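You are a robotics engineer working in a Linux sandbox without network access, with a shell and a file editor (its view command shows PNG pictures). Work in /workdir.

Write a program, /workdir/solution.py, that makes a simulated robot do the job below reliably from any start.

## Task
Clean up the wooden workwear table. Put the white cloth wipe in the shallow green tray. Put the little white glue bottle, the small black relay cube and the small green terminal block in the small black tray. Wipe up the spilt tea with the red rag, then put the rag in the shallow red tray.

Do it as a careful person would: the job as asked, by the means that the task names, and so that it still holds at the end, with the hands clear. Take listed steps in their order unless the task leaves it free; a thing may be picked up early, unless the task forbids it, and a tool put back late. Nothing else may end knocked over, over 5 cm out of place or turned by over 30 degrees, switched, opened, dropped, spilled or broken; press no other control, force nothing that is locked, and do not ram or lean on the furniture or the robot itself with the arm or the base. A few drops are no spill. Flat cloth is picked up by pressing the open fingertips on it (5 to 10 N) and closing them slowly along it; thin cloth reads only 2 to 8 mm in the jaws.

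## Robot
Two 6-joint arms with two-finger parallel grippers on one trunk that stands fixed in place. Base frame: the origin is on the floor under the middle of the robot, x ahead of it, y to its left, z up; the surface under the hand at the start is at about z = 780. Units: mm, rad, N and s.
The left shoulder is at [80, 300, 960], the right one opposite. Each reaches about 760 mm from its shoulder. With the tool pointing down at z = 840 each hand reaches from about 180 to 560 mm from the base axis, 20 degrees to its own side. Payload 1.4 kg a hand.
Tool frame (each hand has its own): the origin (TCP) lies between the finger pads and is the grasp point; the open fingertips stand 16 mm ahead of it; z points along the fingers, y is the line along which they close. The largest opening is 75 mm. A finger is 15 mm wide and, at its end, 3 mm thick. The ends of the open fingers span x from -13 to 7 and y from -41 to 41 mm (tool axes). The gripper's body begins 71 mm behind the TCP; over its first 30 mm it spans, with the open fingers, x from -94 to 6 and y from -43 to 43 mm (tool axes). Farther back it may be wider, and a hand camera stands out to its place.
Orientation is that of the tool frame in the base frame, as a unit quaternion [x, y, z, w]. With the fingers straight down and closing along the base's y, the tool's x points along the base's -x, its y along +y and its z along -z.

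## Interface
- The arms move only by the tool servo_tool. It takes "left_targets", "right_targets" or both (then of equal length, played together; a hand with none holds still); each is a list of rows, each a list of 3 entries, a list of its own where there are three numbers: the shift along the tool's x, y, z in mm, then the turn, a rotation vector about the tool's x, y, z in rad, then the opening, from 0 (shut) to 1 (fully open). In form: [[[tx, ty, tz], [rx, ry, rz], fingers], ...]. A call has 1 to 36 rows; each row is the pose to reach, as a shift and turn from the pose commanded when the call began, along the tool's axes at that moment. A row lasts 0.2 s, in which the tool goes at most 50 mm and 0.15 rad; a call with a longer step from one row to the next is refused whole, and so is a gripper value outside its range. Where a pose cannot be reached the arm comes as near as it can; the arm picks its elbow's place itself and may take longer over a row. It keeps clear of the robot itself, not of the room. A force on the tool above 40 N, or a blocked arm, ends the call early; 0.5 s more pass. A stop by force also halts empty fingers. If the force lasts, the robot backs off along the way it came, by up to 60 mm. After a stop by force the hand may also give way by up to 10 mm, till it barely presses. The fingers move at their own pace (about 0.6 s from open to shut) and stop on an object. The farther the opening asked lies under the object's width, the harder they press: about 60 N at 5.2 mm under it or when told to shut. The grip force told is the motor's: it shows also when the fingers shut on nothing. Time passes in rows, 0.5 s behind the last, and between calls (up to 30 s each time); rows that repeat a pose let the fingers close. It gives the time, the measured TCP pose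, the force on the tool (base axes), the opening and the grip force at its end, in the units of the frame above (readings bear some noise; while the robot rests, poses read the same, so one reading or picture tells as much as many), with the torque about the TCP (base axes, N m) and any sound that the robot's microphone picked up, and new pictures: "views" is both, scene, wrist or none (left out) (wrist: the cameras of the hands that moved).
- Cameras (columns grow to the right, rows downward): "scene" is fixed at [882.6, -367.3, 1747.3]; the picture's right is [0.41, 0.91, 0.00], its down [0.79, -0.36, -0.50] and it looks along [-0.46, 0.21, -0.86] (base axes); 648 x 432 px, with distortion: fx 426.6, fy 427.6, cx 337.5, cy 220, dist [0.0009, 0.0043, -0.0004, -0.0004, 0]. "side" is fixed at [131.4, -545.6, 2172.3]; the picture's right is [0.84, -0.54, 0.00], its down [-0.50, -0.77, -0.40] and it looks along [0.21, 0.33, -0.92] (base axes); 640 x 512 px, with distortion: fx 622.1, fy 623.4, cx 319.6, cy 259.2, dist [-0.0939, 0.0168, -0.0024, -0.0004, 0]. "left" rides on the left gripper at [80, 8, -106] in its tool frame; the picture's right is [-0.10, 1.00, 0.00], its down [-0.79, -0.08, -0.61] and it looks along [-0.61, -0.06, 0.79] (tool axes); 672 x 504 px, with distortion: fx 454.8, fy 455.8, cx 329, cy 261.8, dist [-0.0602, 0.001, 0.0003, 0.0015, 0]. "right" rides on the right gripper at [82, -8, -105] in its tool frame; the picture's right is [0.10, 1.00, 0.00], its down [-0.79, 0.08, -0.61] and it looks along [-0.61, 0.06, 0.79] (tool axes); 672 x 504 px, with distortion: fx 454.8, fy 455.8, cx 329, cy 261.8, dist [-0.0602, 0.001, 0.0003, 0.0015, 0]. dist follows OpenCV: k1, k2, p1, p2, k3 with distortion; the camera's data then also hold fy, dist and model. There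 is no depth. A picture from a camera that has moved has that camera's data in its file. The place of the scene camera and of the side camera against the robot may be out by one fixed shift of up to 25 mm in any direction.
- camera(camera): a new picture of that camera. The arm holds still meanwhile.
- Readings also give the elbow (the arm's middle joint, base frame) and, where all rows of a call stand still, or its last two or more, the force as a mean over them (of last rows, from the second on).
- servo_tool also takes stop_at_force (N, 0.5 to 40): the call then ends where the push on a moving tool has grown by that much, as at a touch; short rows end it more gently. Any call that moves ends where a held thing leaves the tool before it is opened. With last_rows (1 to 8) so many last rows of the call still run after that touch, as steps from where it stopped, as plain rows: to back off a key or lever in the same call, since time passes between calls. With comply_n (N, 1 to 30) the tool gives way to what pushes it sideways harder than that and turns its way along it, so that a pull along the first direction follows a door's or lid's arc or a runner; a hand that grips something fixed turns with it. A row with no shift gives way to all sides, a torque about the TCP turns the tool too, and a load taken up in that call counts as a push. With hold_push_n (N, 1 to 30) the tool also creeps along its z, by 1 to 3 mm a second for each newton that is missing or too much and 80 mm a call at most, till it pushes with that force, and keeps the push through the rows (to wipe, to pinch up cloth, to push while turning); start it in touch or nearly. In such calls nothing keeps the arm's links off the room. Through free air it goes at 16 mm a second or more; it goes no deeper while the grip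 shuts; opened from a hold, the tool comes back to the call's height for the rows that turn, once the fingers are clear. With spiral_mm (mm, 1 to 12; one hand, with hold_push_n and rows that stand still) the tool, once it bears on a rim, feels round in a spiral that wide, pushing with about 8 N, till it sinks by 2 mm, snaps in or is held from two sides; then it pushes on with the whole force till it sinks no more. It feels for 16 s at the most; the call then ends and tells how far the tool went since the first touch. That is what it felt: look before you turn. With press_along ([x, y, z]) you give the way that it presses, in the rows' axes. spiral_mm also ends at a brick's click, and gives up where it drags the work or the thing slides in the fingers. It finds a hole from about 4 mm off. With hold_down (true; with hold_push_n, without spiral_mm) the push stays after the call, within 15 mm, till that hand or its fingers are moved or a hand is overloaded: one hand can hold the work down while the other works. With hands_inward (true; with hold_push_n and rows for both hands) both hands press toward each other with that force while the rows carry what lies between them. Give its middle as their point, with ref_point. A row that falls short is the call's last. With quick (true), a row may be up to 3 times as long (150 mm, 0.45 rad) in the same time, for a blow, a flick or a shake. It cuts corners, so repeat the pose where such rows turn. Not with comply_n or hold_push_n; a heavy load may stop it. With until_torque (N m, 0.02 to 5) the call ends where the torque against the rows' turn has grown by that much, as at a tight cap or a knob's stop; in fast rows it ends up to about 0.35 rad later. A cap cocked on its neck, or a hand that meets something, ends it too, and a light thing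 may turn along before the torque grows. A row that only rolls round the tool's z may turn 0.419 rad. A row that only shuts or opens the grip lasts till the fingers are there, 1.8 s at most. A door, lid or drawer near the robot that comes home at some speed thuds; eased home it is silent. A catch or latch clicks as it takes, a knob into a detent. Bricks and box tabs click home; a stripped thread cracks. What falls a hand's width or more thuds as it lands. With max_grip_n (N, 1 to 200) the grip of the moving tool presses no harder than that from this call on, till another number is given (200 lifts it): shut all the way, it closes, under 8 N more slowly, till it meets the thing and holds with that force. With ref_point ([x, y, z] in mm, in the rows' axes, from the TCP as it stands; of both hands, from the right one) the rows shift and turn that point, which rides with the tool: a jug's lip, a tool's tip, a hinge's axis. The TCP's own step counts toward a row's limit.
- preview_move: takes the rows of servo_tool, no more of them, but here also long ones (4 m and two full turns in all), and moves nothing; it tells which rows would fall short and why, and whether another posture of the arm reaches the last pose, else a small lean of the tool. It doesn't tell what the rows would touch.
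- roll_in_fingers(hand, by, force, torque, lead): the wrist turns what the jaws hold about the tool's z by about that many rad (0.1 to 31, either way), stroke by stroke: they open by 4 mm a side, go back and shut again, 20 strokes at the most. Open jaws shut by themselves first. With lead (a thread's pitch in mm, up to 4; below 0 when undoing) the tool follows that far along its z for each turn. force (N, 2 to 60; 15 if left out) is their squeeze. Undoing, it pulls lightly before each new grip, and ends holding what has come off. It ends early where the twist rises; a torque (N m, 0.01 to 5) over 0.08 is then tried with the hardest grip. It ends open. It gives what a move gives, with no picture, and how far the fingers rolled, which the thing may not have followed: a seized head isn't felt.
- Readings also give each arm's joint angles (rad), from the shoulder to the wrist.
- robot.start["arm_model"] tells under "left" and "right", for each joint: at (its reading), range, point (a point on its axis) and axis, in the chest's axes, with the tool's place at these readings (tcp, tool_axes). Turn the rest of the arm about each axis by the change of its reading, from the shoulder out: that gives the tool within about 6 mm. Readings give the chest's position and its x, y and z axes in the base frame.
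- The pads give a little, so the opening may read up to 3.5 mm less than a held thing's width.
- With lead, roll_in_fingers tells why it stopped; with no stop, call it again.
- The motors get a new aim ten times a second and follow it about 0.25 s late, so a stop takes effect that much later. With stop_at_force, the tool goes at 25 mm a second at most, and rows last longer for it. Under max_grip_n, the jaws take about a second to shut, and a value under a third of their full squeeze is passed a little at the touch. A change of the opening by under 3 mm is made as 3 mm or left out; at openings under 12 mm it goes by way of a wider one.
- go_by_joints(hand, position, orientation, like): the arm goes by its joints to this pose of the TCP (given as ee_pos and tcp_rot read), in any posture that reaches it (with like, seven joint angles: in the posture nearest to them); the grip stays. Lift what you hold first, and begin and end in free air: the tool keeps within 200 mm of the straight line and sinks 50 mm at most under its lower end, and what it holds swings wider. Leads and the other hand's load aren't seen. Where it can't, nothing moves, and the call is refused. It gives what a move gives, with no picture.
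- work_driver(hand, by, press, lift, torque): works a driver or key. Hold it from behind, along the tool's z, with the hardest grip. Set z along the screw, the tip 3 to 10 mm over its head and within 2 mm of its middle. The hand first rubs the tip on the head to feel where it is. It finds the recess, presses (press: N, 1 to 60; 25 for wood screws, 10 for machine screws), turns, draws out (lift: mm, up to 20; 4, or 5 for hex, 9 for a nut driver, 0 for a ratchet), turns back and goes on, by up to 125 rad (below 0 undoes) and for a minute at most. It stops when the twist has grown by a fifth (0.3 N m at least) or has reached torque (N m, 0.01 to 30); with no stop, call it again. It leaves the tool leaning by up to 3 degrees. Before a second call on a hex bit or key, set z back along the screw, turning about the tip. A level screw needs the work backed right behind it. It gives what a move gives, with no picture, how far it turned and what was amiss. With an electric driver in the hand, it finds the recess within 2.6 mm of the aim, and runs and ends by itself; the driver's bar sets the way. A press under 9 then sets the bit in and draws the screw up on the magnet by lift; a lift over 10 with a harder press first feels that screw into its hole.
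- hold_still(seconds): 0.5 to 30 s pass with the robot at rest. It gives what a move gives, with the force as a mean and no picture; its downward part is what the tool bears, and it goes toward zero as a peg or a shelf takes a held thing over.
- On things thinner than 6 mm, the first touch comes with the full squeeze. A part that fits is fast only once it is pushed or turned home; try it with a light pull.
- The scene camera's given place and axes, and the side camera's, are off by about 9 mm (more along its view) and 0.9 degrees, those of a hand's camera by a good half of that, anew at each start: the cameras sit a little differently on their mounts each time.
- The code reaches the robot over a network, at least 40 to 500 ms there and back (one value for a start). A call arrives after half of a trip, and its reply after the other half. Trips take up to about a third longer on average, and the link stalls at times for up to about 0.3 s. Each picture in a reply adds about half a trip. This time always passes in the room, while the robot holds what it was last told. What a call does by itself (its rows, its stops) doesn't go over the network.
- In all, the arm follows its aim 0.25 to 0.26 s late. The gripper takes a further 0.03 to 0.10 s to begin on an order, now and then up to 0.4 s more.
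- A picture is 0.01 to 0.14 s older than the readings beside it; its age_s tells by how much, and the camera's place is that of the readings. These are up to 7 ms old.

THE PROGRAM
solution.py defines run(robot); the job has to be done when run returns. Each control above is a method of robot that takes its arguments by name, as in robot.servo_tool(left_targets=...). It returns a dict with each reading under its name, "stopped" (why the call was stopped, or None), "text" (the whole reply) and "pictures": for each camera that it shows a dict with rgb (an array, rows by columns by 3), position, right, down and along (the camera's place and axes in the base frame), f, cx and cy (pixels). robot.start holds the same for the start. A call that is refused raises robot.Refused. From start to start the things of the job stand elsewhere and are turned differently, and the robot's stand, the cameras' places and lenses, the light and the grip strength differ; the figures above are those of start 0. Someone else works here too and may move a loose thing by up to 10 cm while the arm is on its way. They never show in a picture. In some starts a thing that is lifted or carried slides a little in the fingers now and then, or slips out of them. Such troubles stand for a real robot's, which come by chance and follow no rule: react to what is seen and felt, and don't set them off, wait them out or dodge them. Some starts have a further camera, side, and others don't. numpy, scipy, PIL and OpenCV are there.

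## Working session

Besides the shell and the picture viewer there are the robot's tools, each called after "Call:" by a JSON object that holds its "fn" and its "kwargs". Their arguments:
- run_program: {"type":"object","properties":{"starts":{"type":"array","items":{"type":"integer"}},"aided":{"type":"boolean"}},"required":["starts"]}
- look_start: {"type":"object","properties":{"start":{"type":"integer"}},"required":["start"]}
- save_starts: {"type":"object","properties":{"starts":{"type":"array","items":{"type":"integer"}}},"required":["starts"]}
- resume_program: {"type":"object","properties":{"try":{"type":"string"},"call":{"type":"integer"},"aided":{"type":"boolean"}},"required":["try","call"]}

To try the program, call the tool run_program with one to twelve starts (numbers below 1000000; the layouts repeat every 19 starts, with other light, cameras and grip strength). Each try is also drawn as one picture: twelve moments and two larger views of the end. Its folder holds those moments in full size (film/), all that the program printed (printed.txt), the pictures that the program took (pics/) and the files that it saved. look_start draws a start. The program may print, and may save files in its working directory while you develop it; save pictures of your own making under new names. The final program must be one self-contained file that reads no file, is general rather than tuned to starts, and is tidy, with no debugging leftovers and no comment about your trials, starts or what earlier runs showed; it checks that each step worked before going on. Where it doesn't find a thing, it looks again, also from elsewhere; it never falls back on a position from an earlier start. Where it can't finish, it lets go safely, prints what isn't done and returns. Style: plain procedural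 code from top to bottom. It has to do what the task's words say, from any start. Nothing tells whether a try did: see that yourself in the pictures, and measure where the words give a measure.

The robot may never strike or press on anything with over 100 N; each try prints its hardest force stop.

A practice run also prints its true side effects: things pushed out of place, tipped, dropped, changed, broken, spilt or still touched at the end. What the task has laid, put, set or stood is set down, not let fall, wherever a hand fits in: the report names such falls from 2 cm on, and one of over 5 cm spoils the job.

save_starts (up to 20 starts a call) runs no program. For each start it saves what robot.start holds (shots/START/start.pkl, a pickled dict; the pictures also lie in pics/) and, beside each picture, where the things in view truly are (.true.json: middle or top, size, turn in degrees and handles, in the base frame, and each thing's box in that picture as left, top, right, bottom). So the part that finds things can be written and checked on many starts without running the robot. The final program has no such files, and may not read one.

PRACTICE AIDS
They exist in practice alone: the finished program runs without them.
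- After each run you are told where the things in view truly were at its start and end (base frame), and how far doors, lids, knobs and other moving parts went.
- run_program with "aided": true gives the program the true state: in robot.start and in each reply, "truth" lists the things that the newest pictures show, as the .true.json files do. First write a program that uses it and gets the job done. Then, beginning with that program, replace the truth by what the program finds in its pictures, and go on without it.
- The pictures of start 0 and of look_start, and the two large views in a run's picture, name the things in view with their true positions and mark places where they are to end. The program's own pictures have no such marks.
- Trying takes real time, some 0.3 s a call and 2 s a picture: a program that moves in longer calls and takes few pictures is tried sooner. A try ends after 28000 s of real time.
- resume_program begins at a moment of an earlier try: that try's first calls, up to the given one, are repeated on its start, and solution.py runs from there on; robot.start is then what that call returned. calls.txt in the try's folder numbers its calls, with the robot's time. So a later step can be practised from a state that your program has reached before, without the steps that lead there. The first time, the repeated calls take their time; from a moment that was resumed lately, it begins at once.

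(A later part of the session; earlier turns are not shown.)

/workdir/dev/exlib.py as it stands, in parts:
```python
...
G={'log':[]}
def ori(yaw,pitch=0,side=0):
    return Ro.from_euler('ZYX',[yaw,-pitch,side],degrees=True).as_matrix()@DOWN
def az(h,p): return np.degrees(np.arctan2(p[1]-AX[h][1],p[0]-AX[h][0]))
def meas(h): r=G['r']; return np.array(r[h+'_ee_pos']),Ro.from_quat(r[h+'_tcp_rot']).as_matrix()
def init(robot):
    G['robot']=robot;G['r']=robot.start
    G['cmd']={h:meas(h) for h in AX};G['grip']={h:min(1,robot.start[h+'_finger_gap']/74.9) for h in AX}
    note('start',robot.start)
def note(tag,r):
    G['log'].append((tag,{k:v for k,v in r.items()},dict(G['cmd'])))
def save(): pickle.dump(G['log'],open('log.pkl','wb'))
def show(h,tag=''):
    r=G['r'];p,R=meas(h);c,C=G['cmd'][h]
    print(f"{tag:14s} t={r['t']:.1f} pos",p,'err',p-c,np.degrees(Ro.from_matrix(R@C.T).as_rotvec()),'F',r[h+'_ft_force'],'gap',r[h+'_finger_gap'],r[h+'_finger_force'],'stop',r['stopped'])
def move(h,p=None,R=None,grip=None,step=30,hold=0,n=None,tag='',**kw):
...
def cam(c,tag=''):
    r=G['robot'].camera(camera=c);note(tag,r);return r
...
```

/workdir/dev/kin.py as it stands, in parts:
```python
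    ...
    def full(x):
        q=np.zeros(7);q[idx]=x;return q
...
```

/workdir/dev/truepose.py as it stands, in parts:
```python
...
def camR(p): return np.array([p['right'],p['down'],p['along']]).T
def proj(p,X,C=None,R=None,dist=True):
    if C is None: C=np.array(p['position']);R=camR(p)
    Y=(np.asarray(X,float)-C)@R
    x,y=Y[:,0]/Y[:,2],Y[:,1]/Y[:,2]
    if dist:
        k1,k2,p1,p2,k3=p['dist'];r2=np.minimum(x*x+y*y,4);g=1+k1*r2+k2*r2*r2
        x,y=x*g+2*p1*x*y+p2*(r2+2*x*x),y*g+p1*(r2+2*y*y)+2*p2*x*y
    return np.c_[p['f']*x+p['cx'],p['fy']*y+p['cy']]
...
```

View /workdir/dev/m.png

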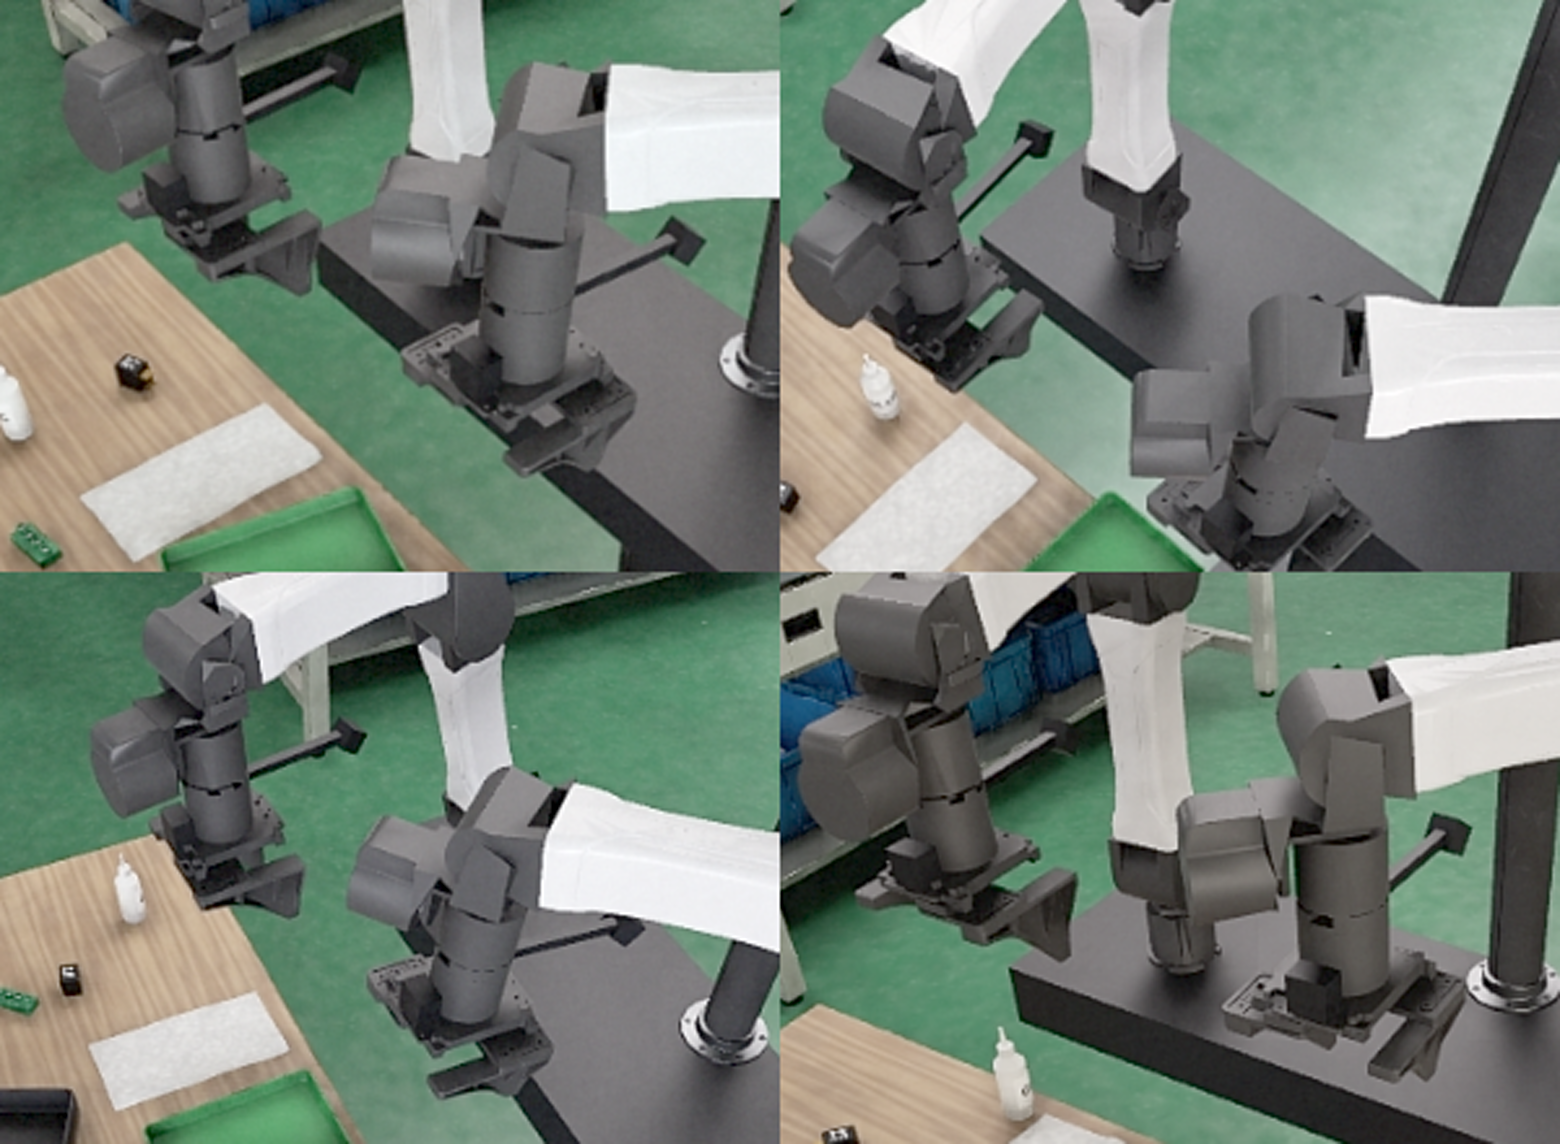

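```bash
cd /workdir; cat > dev/reg.py <<'E'
import sys; sys.path.insert(0,'/workdir/dev')
import numpy as np,pickle,json,cv2
from scipy.spatial.transform import Rotation as Ro
from scipy.optimize import least_squares,minimize
from truepose import camR,proj
np.set_printoptions(precision=1,suppress=True,linewidth=200)
X0,X1,Y0,Y1,RES=180,900,-720,720,2.
gx,gy=np.meshgrid(np.arange(X0,X1,RES),np.arange(Y0,Y1,RES),indexing='ij')
GP=np.c_[gx.ravel(),gy.ravel(),np.full(gx.size,780.)]
def pose(p,x):
    return np.array(p['position'])+x[:3],Ro.from_rotvec(x[3:]/100).as_matrix()@camR(p)
def ortho(p,C,R,img=None):
    img=p['rgb'] if img is None else img
    u=proj(p,GP,C,R).astype(np.float32);Y=(GP-C)@R
    u[(Y[:,2]<20)|(np.hypot(Y[:,0],Y[:,1])>1.3*Y[:,2])]=-100
    return cv2.remap(img,u[:,0].reshape(gx.shape),u[:,1].reshape(gx.shape),cv2.INTER_LINEAR)
def wood(rgb):
    f=cv2.GaussianBlur(rgb,(0,0),1).astype(np.float32)+1;r,g,b=f[...,0],f[...,1],f[...,2]
    return (g/r>.6)&(g/r<.9)&(b/g<.93)&(b/g>.55)&(r>60)
def hp(rgb,m,s1,s2):
    L=np.log(rgb.astype(np.float32).mean(2)+3);m=m.astype(np.float32)
    f=lambda s:cv2.GaussianBlur(L*m,(0,0),s)/(cv2.GaussianBlur(m,(0,0),s)+1e-4)
    return f(s1)-f(s2)
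def render(things):
    pass
def calib_fixed(p,things):
    "fit fixed camera to the truth: cloth outlines and tray silhouettes, by edge search"
    f=cv2.GaussianBlur(p['rgb'],(0,0),.6).astype(np.float32)
    segs=[]
    for t in things:
        if t['name'].endswith('tray') and 'centre' in t:
            R=Ro.from_euler('z',t['yaw'],degrees=True).as_matrix();a,b,h=t['size'];c=np.array(t['centre'])
            for n,l,w in((R[:,0],b,a),(-R[:,0],b,a),(R[:,1],a,b),(-R[:,1],a,b)):
                if n@(np.array(p['position'])-c-n*w/2)>0: continue
                d=np.cross([0,0,1],n)
                for s in np.linspace(-.35,.35,12): segs.append((c+n*w/2+d*l*s+[0,0,h/2],n))
        if t['name']=='white wipe' or t['name']=='shop rag':
            K=np.array(t['corners']);c=K.mean(0)
            for i in range(4):
                a,b=K[i],K[(i+1)%4];n=np.cross(b-a,[0,0,1.]);n/=np.linalg.norm(n);n*=np.sign(n@(a-c))
                for s in ((.04,.07,.1,.13,.87,.9,.93,.96)): segs.append((a+(b-a)*s,n))
    P=np.array([s[0] for s in segs]);N=np.array([s[1] for s in segs])
    W=cv2.GaussianBlur(wood(p['rgb']).astype(np.float32),(0,0),1.5)
    def samp(im,u): return cv2.remap(im,u[:,0].astype(np.float32)[None],u[:,1].astype(np.float32)[None],cv2.INTER_LINEAR)[0]
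    best=max(((samp(W,proj(p,P+N*5+[dx,dy,0]))-samp(W,proj(p,P-N*5+[dx,dy,0]))).sum(),dx,dy) for dx in range(-60,61,3) for dy in range(-60,61,3))
    x=np.array([-best[1],-best[2],0,0,0,0.])
    for rng in (8,6,4,3):
        C,R=pose(p,x);ss=np.arange(-rng,rng+.1,.25)
        g=np.array([np.linalg.norm(samp(f,proj(p,P+N*(s+1.5),C,R))-samp(f,proj(p,P+N*(s-1.5),C,R)),axis=1) for s in ss])
        U=proj(p,P+N*ss[g.argmax(0)][:,None],C,R);w=g.max(0)>25
        D=proj(p,P+np.cross(N,[0,0,1]),C,R)-proj(p,P,C,R);nn=np.c_[-D[:,1],D[:,0]];nn/=np.linalg.norm(nn,axis=1)[:,None]
        r=least_squares(lambda x:np.r_[(((proj(p,P,*pose(p,x))-U)*nn).sum(1))[w],x[:3]/15,x[3:]/1.],x,loss='soft_l1',f_scale=.5);x=r.x
    return x,np.median(abs(r.fun))
def register(p,ref,refm,x0=None):
    img=cv2.GaussianBlur(p['rgb'],(0,0),1.2);wm=cv2.erode(wood(p['rgb']).astype(np.uint8),np.ones((9,9)))
    C0=np.array(p['position'])
    near=(np.linalg.norm(GP-C0,axis=1)<max(4*(C0[2]-780),300)).reshape(gx.shape)
    def getm(x): return (ortho(p,*pose(p,x),wm*255)>250)&near
    # coarse: colour NCC over shifts and turns
    def feats(o): 
        o=o.astype(np.float32)+5;s=o.sum(2);return np.dstack([o[...,0]/s,o[...,1]/s])
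    best=None
    Rf=hp(ref,refm,1,6)*refm
    cands=[]
    for rx in(-6,0,6):
      for ry in(-8,-4,0,4,8):
        for rz in(-6,-3,0,3,6):
            x=np.array([0,0,0,rx,ry,rz],float)
            # keep the point ahead fixed
            C,R=pose(p,x);a=np.array(p['along']);t=min((780-C0[2])/a[2],300);x[:3]=C0+a*t-R[:,2]*t-C0
            m=getm(x);ii,jj=np.nonzero(m)
            if len(ii)<500: continue
            i0,i1,j0,j1=max(ii.min(),20),min(ii.max(),m.shape[0]-21),max(jj.min(),20),min(jj.max(),m.shape[1]-21)
            o=ortho(p,*pose(p,x),img)[i0:i1,j0:j1];m=m[i0:i1,j0:j1];H=np.clip(hp(o,m,1,6),-.1,.1)*m
            sc=cv2.matchTemplate(np.clip(Rf[i0-20:i1+20,j0-20:j1+20],-.1,.1).astype(np.float32),H.astype(np.float32),cv2.TM_CCORR_NORMED)
            k=np.unravel_index(sc.argmax(),sc.shape);x[:2]+=(np.array(k)-20)*RES;cands.append((sc.max(),x))
    cands.sort(key=lambda c:-c[0]);out=[]
    for _,x in cands[:3]:
      for s1 in (1.5,1):
        m=getm(x)&refm;ii,jj=np.nonzero(m)
        if len(ii)<300: continue
        o=ortho(p,*pose(p,x),img);H=hp(o,m,s1,6);Rr=hp(ref,m,s1,6).astype(np.float32)
        Rr=np.where(m,Rr,hp(ref,refm,s1,6)).astype(np.float32)
        sel=np.random.RandomState(0).permutation(len(ii))[:6000];ii,jj=ii[sel],jj[sel]
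        C,R=pose(p,x);rays=(np.c_[gx[ii,jj],gy[ii,jj],np.full(len(ii),780.)]-C)@R;h=H[ii,jj]
        from scipy.ndimage import map_coordinates
        def f(x):
            C,R=pose(p,x);d=rays@R.T;Q=C+d*((780-C[2])/d[:,2])[:,None]
            v=map_coordinates(Rr,[(Q[:,0]-X0)/RES,(Q[:,1]-Y0)/RES],order=1)
            return np.r_[(v/v.std()-h/h.std()),x[:3]/15,x[3:]/6]
        r=least_squares(f,x,loss='soft_l1',diff_step=None,x_scale=[1,1,1,.3,.3,.3],max_nfev=30);x=r.x
      out.append((1-np.mean(r.fun**2)/2,x))
    return max(out,key=lambda o:o[0])
def make_ref(start):
    acc=[];
    for c in('side','scene'):
        p=start['pictures'][c];x,res=calib_fixed(p,start['truth']);print(c,x,res)
        o=ortho(p,*pose(p,x));acc.append((o,cv2.erode(wood(o).astype(np.uint8),np.ones((5,5)))>0))
    return acc
if __name__=='__main__':
    log=pickle.load(open(sys.argv[1]+'/log.pkl','rb'))
    acc=make_ref(log[0][1]);ref,refm=acc[0]
    cv2.imwrite('/workdir/dev/m.png',np.vstack([a[0] for a in acc])[...,::-1])
    res=[]
    for tag,r,cmd in log:
        for h in('right','left'):
            if h not in r.get('pictures',{}): continue
            p=r['pictures'][h]
            try: sc,x=register(p,ref,refm)
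            except Exception as e: print(tag,'fail',e);continue
            C,R=pose(p,x);E=Ro.from_rotvec(x[3:]/100).as_matrix();tcp=np.array(r[h+'_ee_pos'])
            dt=C+E@(tcp-p['position'])-tcp
            print(f'{tag:10s}',h,tcp,'score %.2f'%sc,'dTCP',dt,'rot',np.degrees(x[3:]/100),flush=True)
            res.append((tag,h,sc,C,R,{k:v for k,v in r.items() if k!='pictures'},{k:v for k,v in p.items() if k!='rgb'}))
    pickle.dump(res,open(sys.argv[1]+'/reg.pkl','wb'))
E
time python3 dev/reg.py runs/002_start0
```

```text
side [-4.6 -8.3 11.8 -0.8 -0.8 -0. ] 0.4915641606623504
scene [-15.3 -24.4  13.4   0.8  -3.4  -2.3] 0.3088240423000657
start      right [ 333.5 -299.7 1011.5] score 0.88 dTCP [ 3.8 -5.3  8.5] rot [3.  2.2 1.6]
start      left [ 306.4  300.3 1012.3] score 0.89 dTCP [ 6.8 -2.1  4.5] rot [2.5 2.1 2.7]
wipe900    right [ 398.8 -330.2  902.5] score 0.84 dTCP [ 3.4 11.6  0.1] rot [ 0.2 -0.  -0. ]
wipe830    right [ 403.2 -331.1  835.1] score 0.69 dTCP [ 9.8  3.8 -0. ] rot [ 0.1  0.  -1.5]
g.5        right [ 401.  -331.8  832.7] score 0.77 dTCP [8.3 9.5 3.7] rot [-3.2  4.7  0. ]
g0         right [ 400.8 -331.9  832.3] score 0.75 dTCP [ 8.7 -1.8 -0.4] rot [ 3.2 -0.   3.4]
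bottle     right [ 305.5 -432.2  960.2] score 0.86 dTCP [6.7 5.  2.7] rot [3.4 0.1 1.3]
bottle     right [ 305.1 -432.9  924.2] score 0.82 dTCP [ 8.5 10.4  3. ] rot [2.6 0.  0.4]
relay      right [ 482.6 -552.2  905.2] score 0.92 dTCP [ 3.4  8.8 10.6] rot [3.2 2.3 1.9]
relay      right [ 485.  -555.   857.9] score 0.87 dTCP [3.8 9.6 8.7] rot [3.2 2.2 1.7]
block      right [ 644.  -526.6  905.6] score 0.87 dTCP [-15.2  12.    4.9] rot [ 1.2  6.7 -0.2]
block      right [ 639.1 -524.3  840.4] score 0.82 dTCP [-10.3   7.1   8.7] rot [ 1.   4.7 -0.2]
black      right [ 641.  -333.   926.1] score 0.89 dTCP [-6.2 10.5 11. ] rot [-0.1  4.4  0.2]
black      right [ 638.1 -333.6  867.5] score 0.82 dTCP [-8.8 13.8 12.1] rot [0.2 4.9 0.1]
wipe900    right [ 401.7 -330.9  896.3] score 0.84 dTCP [4.2 9.7 0.2] rot [ 0.2 -0.   0. ]
touch      right [ 402.5 -331.6  800.3] score 0.78 dTCP [6.3 5.6 4.5] rot [-2.8  4.6 -0. ]
pinch      right [ 406.  -337.9  796. ] score 0.69 dTCP [ 3.8 -1.5  9. ] rot [-1.9  4.7  1. ]
lift       right [ 395.8 -330.2  835. ] score 0.71 dTCP [  6.3 -10.5  -0.4] rot [3.4 0.  3.3]
lift       right [ 396.4 -331.5  914.3] score 0.76 dTCP [10.7 20.4  6. ] rot [ 0.4  2.1 -1.6]
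over       right [ 368.6 -141.7  928.6] score 0.88 dTCP [ 8.4 -1.4  4.6] rot [0.4 2.6 0.8]
down       right [ 369.9 -136.9  806.4] score 0.81 dTCP [15.3 -3.3  1.9] rot [0.4 1.9 1.5]
up         right [ 365.4 -139.2  929.2] score 0.87 dTCP [7.9 0.1 4.8] rot [0.5 2.6 0.8]
home       right [ 301.5 -348.   980.6] score 0.77 dTCP [ 2.  -5.5 -0.6] rot [3.4 0.  1.7]
real	1m22.841s
user	2m24.979s
sys	0m18.808s
```

```bash
cd /workdir; python3 - <<'E'
s=open('dev/reg.py').read()
s=s.replace("r=least_squares(f,x,loss='soft_l1',diff_step=None,x_scale=[1,1,1,.3,.3,.3],max_nfev=30);x=r.x",
"""st=np.array([.5,.5,.5,.2,.2,.2]);jac=lambda x:np.array([(f(x+e*k)-f(x-e*k))/(2*k) for e,k in zip(np.eye(6),st)]).T
        for it in range(25):
            e=f(x);J=jac(x);w=1/np.sqrt(1+(e/.5)**2);dx=-np.linalg.solve(J.T@(J*w[:,None]),J.T@(w*e));x=x+1.3*dx
            if abs(dx).max()<.02: break""")
s=s.replace("np.mean(r.fun**2)","np.mean(e**2)").replace("cands[:3]","cands[:2]")
open('dev/reg.py','w').write(s)
E
time OMP_NUM_THREADS=1 python3 dev/reg.py runs/002_start0
```

```text
side [-4.6 -8.3 11.8 -0.8 -0.8 -0. ] 0.4915641606623504
scene [-15.3 -24.4  13.4   0.8  -3.4  -2.3] 0.3088240423000657
start      right [ 333.5 -299.7 1011.5] score 0.91 dTCP [ 4.1  3.6 13.5] rot [2.1 2.6 0.8]
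start      left [ 306.4  300.3 1012.3] score 0.93 dTCP [ 5.8  0.8 -3. ] rot [2.2 1.3 2.5]
wipe900    right [ 398.8 -330.2  902.5] score 0.91 dTCP [ 4.4  5.2 10.4] rot [2.2 2.2 0.8]
wipe830    right [ 403.2 -331.1  835.1] score 0.87 dTCP [ 4.2  3.3 10.4] rot [2.3 2.  1.2]
g.5        right [ 401.  -331.8  832.7] score 0.87 dTCP [ 4.8  3.4 11.2] rot [2.6 2.2 1.5]
g0         right [ 400.8 -331.9  832.3] score 0.91 dTCP [ 5.   3.5 10.6] rot [2.5 2.1 1.5]
bottle     right [ 305.5 -432.2  960.2] score 0.92 dTCP [ 7.1  7.8 11.2] rot [3.4 1.1 0.9]
bottle     right [ 305.1 -432.9  924.2] score 0.90 dTCP [ 7.2  9.1 12.4] rot [3.3 1.2 1. ]
relay      right [ 482.6 -552.2  905.2] score 0.93 dTCP [3.3 9.4 8.6] rot [3.  1.9 1.7]
relay      right [ 485.  -555.   857.9] score 0.90 dTCP [3.2 8.4 7.5] rot [3.  1.8 1.5]
block      right [ 644.  -526.6  905.6] score 0.92 dTCP [ -7.3   5.2 -10.1] rot [2.4 4.  1.6]
block      right [ 639.1 -524.3  840.4] score 0.88 dTCP [-1.   3.9 -0.8] rot [1.7 2.5 1.2]
black      right [ 641.  -333.   926.1] score 0.91 dTCP [-3.7  1.4  5.4] rot [1.  3.6 1.8]
black      right [ 638.1 -333.6  867.5] score 0.87 dTCP [-3.8  3.1  4.5] rot [1.  3.5 1.8]
wipe900    right [ 401.7 -330.9  896.3] score 0.91 dTCP [ 4.9  4.7 10.3] rot [2.3 2.1 1.1]
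touch      right [ 402.5 -331.6  800.3] score 0.79 dTCP [6.1 6.5 7.2] rot [-2.7  5.6 -0.4]
pinch      right [ 406.  -337.9  796. ] score 0.74 dTCP [ 1.6 -2.8 14.1] rot [2.9 2.6 2.5]
lift       right [ 395.8 -330.2  835. ] score 0.79 dTCP [ 4.2 -2.4  8.6] rot [2.7 1.8 1.8]
lift       right [ 396.4 -331.5  914.3] score 0.89 dTCP [ 5.2  5.1 10.4] rot [2.2 2.3 0.8]
over       right [ 368.6 -141.7  928.6] score 0.90 dTCP [ 6.9 -2.2 11.2] rot [0.4 3.3 0.7]
down       right [ 369.9 -136.9  806.4] score 0.85 dTCP [ 8.4 -4.   9.2] rot [0.5 3.1 0.9]
up         right [ 365.4 -139.2  929.2] score 0.90 dTCP [ 7.3 -0.2 10.1] rot [0.5 3.3 0.7]
home       right [ 301.5 -348.   980.6] score 0.83 dTCP [ 4.1  1.4 10.7] rot [2.8 1.6 1. ]
real	1m9.353s
user	0m55.801s
sys	0m15.946s
```

```bash
cd /workdir
cat > dev/o.py <<'E'
import sys; sys.path.insert(0,'/workdir/dev')
from reg import *
ims=[]
for s in range(19):
    d=pickle.load(open(f'shots/{s}/start.pkl','rb'));p=d['pictures']['scene']
    th=json.load(open(f'shots/{s}/pics/000_scene.true.json'))['things']
    x,res=calib_fixed(p,th);o=ortho(p,*pose(p,x))
    f=cv2.GaussianBlur(o,(0,0),3).astype(float)+1;rag=[t for t in th if t['name']=='shop rag'][0]['centre']
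    m=((f[...,2]/f[...,0]<.42)&(f[...,1]/f[...,0]>.55)&(f[...,1]/f[...,0]<.8)&(np.hypot(gx-rag[0]-110,gy-rag[1]+180)<70))
    print(s,x,round(res,2),'tea rel rag',np.array([gx[m].mean(),gy[m].mean()])-rag[:2],m.sum()*4)
    if s in(0,5,9,13): ims.append(o)
cv2.imwrite('dev/m.png',np.vstack([np.hstack(ims[:2]),np.hstack(ims[2:])])[...,::-1])
E
python3 dev/o.py
```

```text
0 [-15.3 -24.4  13.4   0.8  -3.4  -2.3] 0.31 tea rel rag [ 118.5 -195.7] 1936
1 [ 1.  -0.5  3.9  0.1  0.6 -0.6] 0.35 tea rel rag [ 125.2 -197.5] 1164
2 [-2.1 -7.8  2.   1.1  0.2 -0.9] 0.49 tea rel rag [ 123.3 -202.5] 1836
3 [-10.1 -14.7  13.4   0.8   0.1   0.9] 0.34 tea rel rag [ 119.8 -197.4] 1976
4 [ 5.  -6.9 -1.5  0.3  0.2 -0.9] 0.31 tea rel rag [ 123.6 -203.5] 2504
5 [ 5.9 -3.9 11.8  1.5  0.4  0.5] 0.43 tea rel rag [ 117.  -186.1] 452
6 [-17.3   2.3  13.2  -0.3   0.1  -0.1] 0.36 tea rel rag [ 115.6 -200. ] 3500
7 [-12.4  -1.9   0.6  -0.1  -0.7  -0.8] 0.4 tea rel rag [ 120.9 -197.6] 2076
8 [-7.  16.2 22.1  0.6 -1.5  0.4] 0.47 tea rel rag [ 118.6 -200.4] 2764
9 [  2.9 -24.8   1.8   1.    0.1  -0. ] 0.43 tea rel rag [nan nan] 0
10 [ -2.5 -17.4   6.9   0.1  -1.   -0.6] 0.56 tea rel rag [ 120.6 -199.9] 2828
11 [-24.6 -14.3   5.5  -0.7  -1.5  -0.3] 0.43 tea rel rag [ 120.1 -198.7] 2768
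12 [ 2.2 12.   6.6  2.7 -0.7 -0.1] 0.69 tea rel rag [ 122.4 -199.7] 2460
13 [-30.2 -12.2   2.3  -1.4  -1.1   0.3] 0.19 tea rel rag [ 125.5 -197.2] 1588
14 [ 5.6  0.9  0.1  0.9 -0.3  0.6] 0.33 tea rel rag [ 131.7 -200.3] 1632
15 [  4.8 -26.9   5.3  -0.3  -2.   -1.1] 0.19 tea rel rag [ 118.1 -197.8] 2848
16 [  1.1 -11.7  -3.5   0.7  -1.    1. ] 0.54 tea rel rag [ 121.4 -201.2] 2080
17 [-11.3  13.6  14.7   0.5  -1.1  -0.4] 0.35 tea rel rag [ 121.6 -199.5] 2200
18 [ 11.1 -23.3  -4.4   0.4   0.7  -1.8] 0.47 tea rel rag [ 139.6 -205.4] 164/workdir/dev/o.py:10: RuntimeWarning: Mean of empty slice.
  print(s,x,round(res,2),'tea rel rag',np.array([gx[m].mean(),gy[m].mean()])-rag[:2],m.sum()*4)
numpy/_core/_methods.py:144: RuntimeWarning: invalid value encountered in scalar divide
  ret = ret.dtype.type(ret / rcount)
```

View /workdir/dev/m.png

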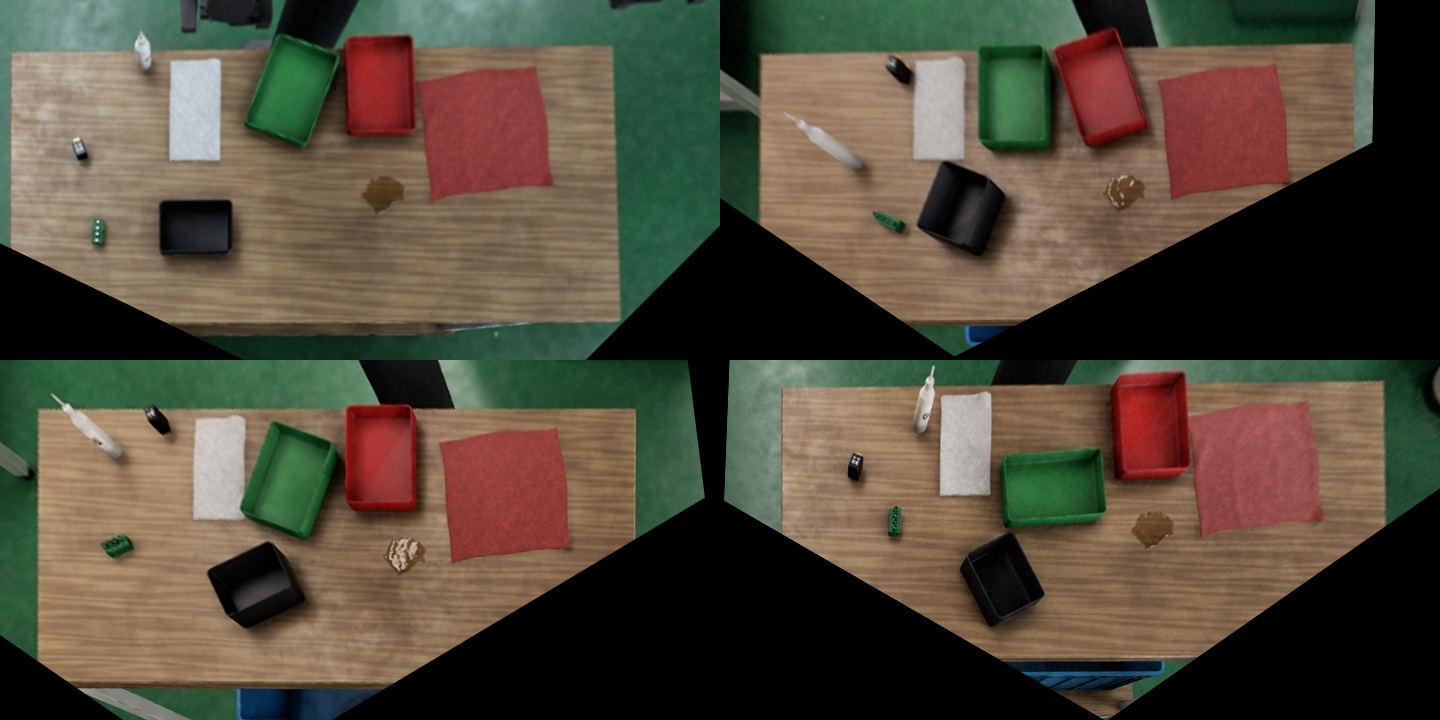

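```bash
cd /workdir; cat >> dev/exlib.py <<'E'
def things(r=None):
    return {t['name']:t for t in (r or G['robot'].start)['truth'] if 'centre' in t}
def layout():
    T=things();b=T['black parts tray']['centre']
    L=[(641,-332),(627,-90),(714,-211),(611,-179),(666,-231),(617,-215),(708,-152),(588,-80),(616,-317),(647,-187),(649,-160),(656,-162),(662,-107),(635,-171),(622,-143),(711,-246),(620,-119),(700,-152),(588,-162)]
    return int(np.argmin([np.hypot(b[0]-x,b[1]-y) for x,y in L]))
def reset(h,p=None,R=None,tag='reset'):
    m,M=meas(h);p=m if p is None else np.array(p,float);R=M if R is None else R
    r=G['robot'].go_by_joints(hand=h,position=p.tolist(),orientation=Ro.from_matrix(R).as_quat().tolist())
    G['r']=r;G['cmd'][h]=(p,R);note(tag,r);show(h,tag)
def path(h,pts,tag='',**kw):
    p0,R0=G['cmd'][h]
    rows=[[(R0.T@(np.array(p)-p0)).tolist(),[0,0,0],float(G['grip'][h])] for p in pts]
    r=G['robot'].servo_tool(**{h+'_targets':rows},**kw)
    G['r']=r;G['cmd'][h]=(np.array(pts[-1],float),R0);note(tag,r);show(h,tag)
    if r['stopped'] or 'hold_push_n' in kw: G['cmd'][h]=meas(h)
def pinch(h,xy,R,grip=1,push=7):
    move(h,[xy[0],xy[1],900],R,grip=grip,step=40,tag='over')
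    move(h,[xy[0],xy[1],815],tag='near')
    move(h,[xy[0],xy[1],770],step=5,stop_at_force=5,tag='touch')
    move(h,n=4,hold_push_n=push,tag='push')
    move(h,grip=0,n=10,hold=3,hold_push_n=push,views='wrist',tag='pinch')
    move(h,meas(h)[0]+[0,0,45],step=15,tag='lift')
    reset(h,[xy[0],xy[1],840],R)
def tell(name):
    r=cam('side');t=things(r).get(name)
    if t: print('   TRUTH',{k:v for k,v in t.items() if k!='box'})
E
cat dev/exlib.py > solution.py; cat >> solution.py <<'E'
def run(robot):
    init(robot);T=things();s=layout();t0=time.time()
    try:
        move('left',[330,400,1000],ori(20),step=45)
        h='right';w=np.array(T['white wipe']['centre'][:2]);g=np.array(T['green pass tray']['centre'][:2]);gy=(T['green pass tray']['yaw']+90)%180-90
        u=np.array([np.cos(np.radians(gy)),np.sin(np.radians(gy))]);v=np.array([-u[1],u[0]])
        if s==1: xy,R,gr,push,top=w+[0,38],ori(0),.6,7,960
        if s==2: xy,R,gr,push,top=w+[0,32],ori(90),.8,7,1010
        if s==3: xy,R,gr,push,top=w+[0,5],ori(0),.8,18,1020
        if s==4: xy,R,gr,push,top=w+[-88,0],ori(90),.8,7,1030
        pinch(h,xy,R,gr,push)
        move(h,[*xy,top],step=20,views='both',tag='high');tell('white wipe')
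        Rg=Ro.from_euler('z',gy,degrees=True).as_matrix()@R
        a,b={1:(g-v*20,g+v*35),2:(g,g),3:(g,g),4:(g+u*70,g-u*65)}[s]
        move(h,[*a,top],Rg,step=20,hold=2,views='both',tag='over');tell('white wipe')
        move(h,[*a,top-30],step=10,tag='down')
        move(h,[*b,812],step=10,views='both',tag='down')
        move(h,grip=0.4,n=4,hold=1,tag='open')
        move(h,[*b,950],step=25,views='wrist',tag='up')
        move(h,[300,-450,1000],ori(-30),grip=1,step=45,tag='home');tell('white wipe')
        h='left';c=np.array(T['shop rag']['centre'][:2]);tea=c+[121,-200];rd=np.array(T['red reject tray']['centre'][:2])
        pinch(h,c,ori(0))
        Rt=ori(az(h,tea),25)
        if s in(1,2):
            move(h,[*c,1000],ori(0,10),step=20,views='both',tag='high');tell('shop rag')
            move(h,[*tea,1000],ori(az(h,tea),35),step=20,hold=2,views='both',tag='over')
        else:
            move(h,[*(c+[90,-40]),830],Rt,step=15,tag='drag')
            move(h,[*tea,830],Rt,step=15,views='both',tag='drag')
        move(h,[*tea,820],Rt,step=15,views='both',tag='down');tell('shop rag')
        move(h,[*tea,770],step=5,stop_at_force=5,tag='touch')
        move(h,n=4,hold_push_n=6,views='wrist',tag='push')
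        p=meas(h)[0];rad=15 if s%2 else 35
        path(h,[p+rad*min(1,k/8,(36-k)/6)*np.array([np.cos(k*.45),np.sin(k*.45),0]) for k in range(1,37)],hold_push_n=6,views='both',tag='wipe');tell('shop rag')
        move(h,meas(h)[0]+[0,0,45],step=15,tag='lift');reset(h,[*tea,840],Rt)
        move(h,[*tea,1000],ori(az(h,tea),35),step=20,views='both',tag='high')
        ry=(T['red reject tray']['yaw']+90)%180-90;u=np.array([np.cos(np.radians(ry)),np.sin(np.radians(ry))])
        a,b=(rd,rd) if s%2 else (rd+u*25,rd-u*50)
        move(h,[*a,1000],ori(ry-20,5),step=20,hold=2,views='both',tag='over');tell('shop rag')
        move(h,[*a,950],step=10,tag='down')
        move(h,[*b,825],step=10,views='both',tag='down')
        move(h,grip=0.4,n=4,hold=1,tag='open')
        move(h,[*b,950],step=25,views='wrist',tag='up')
        move(h,[330,400,1000],ori(20),grip=1,step=45,views='scene');tell('shop rag')
    finally:
        save();print('real',time.time()-t0)
E
```

```text
(no output)
```

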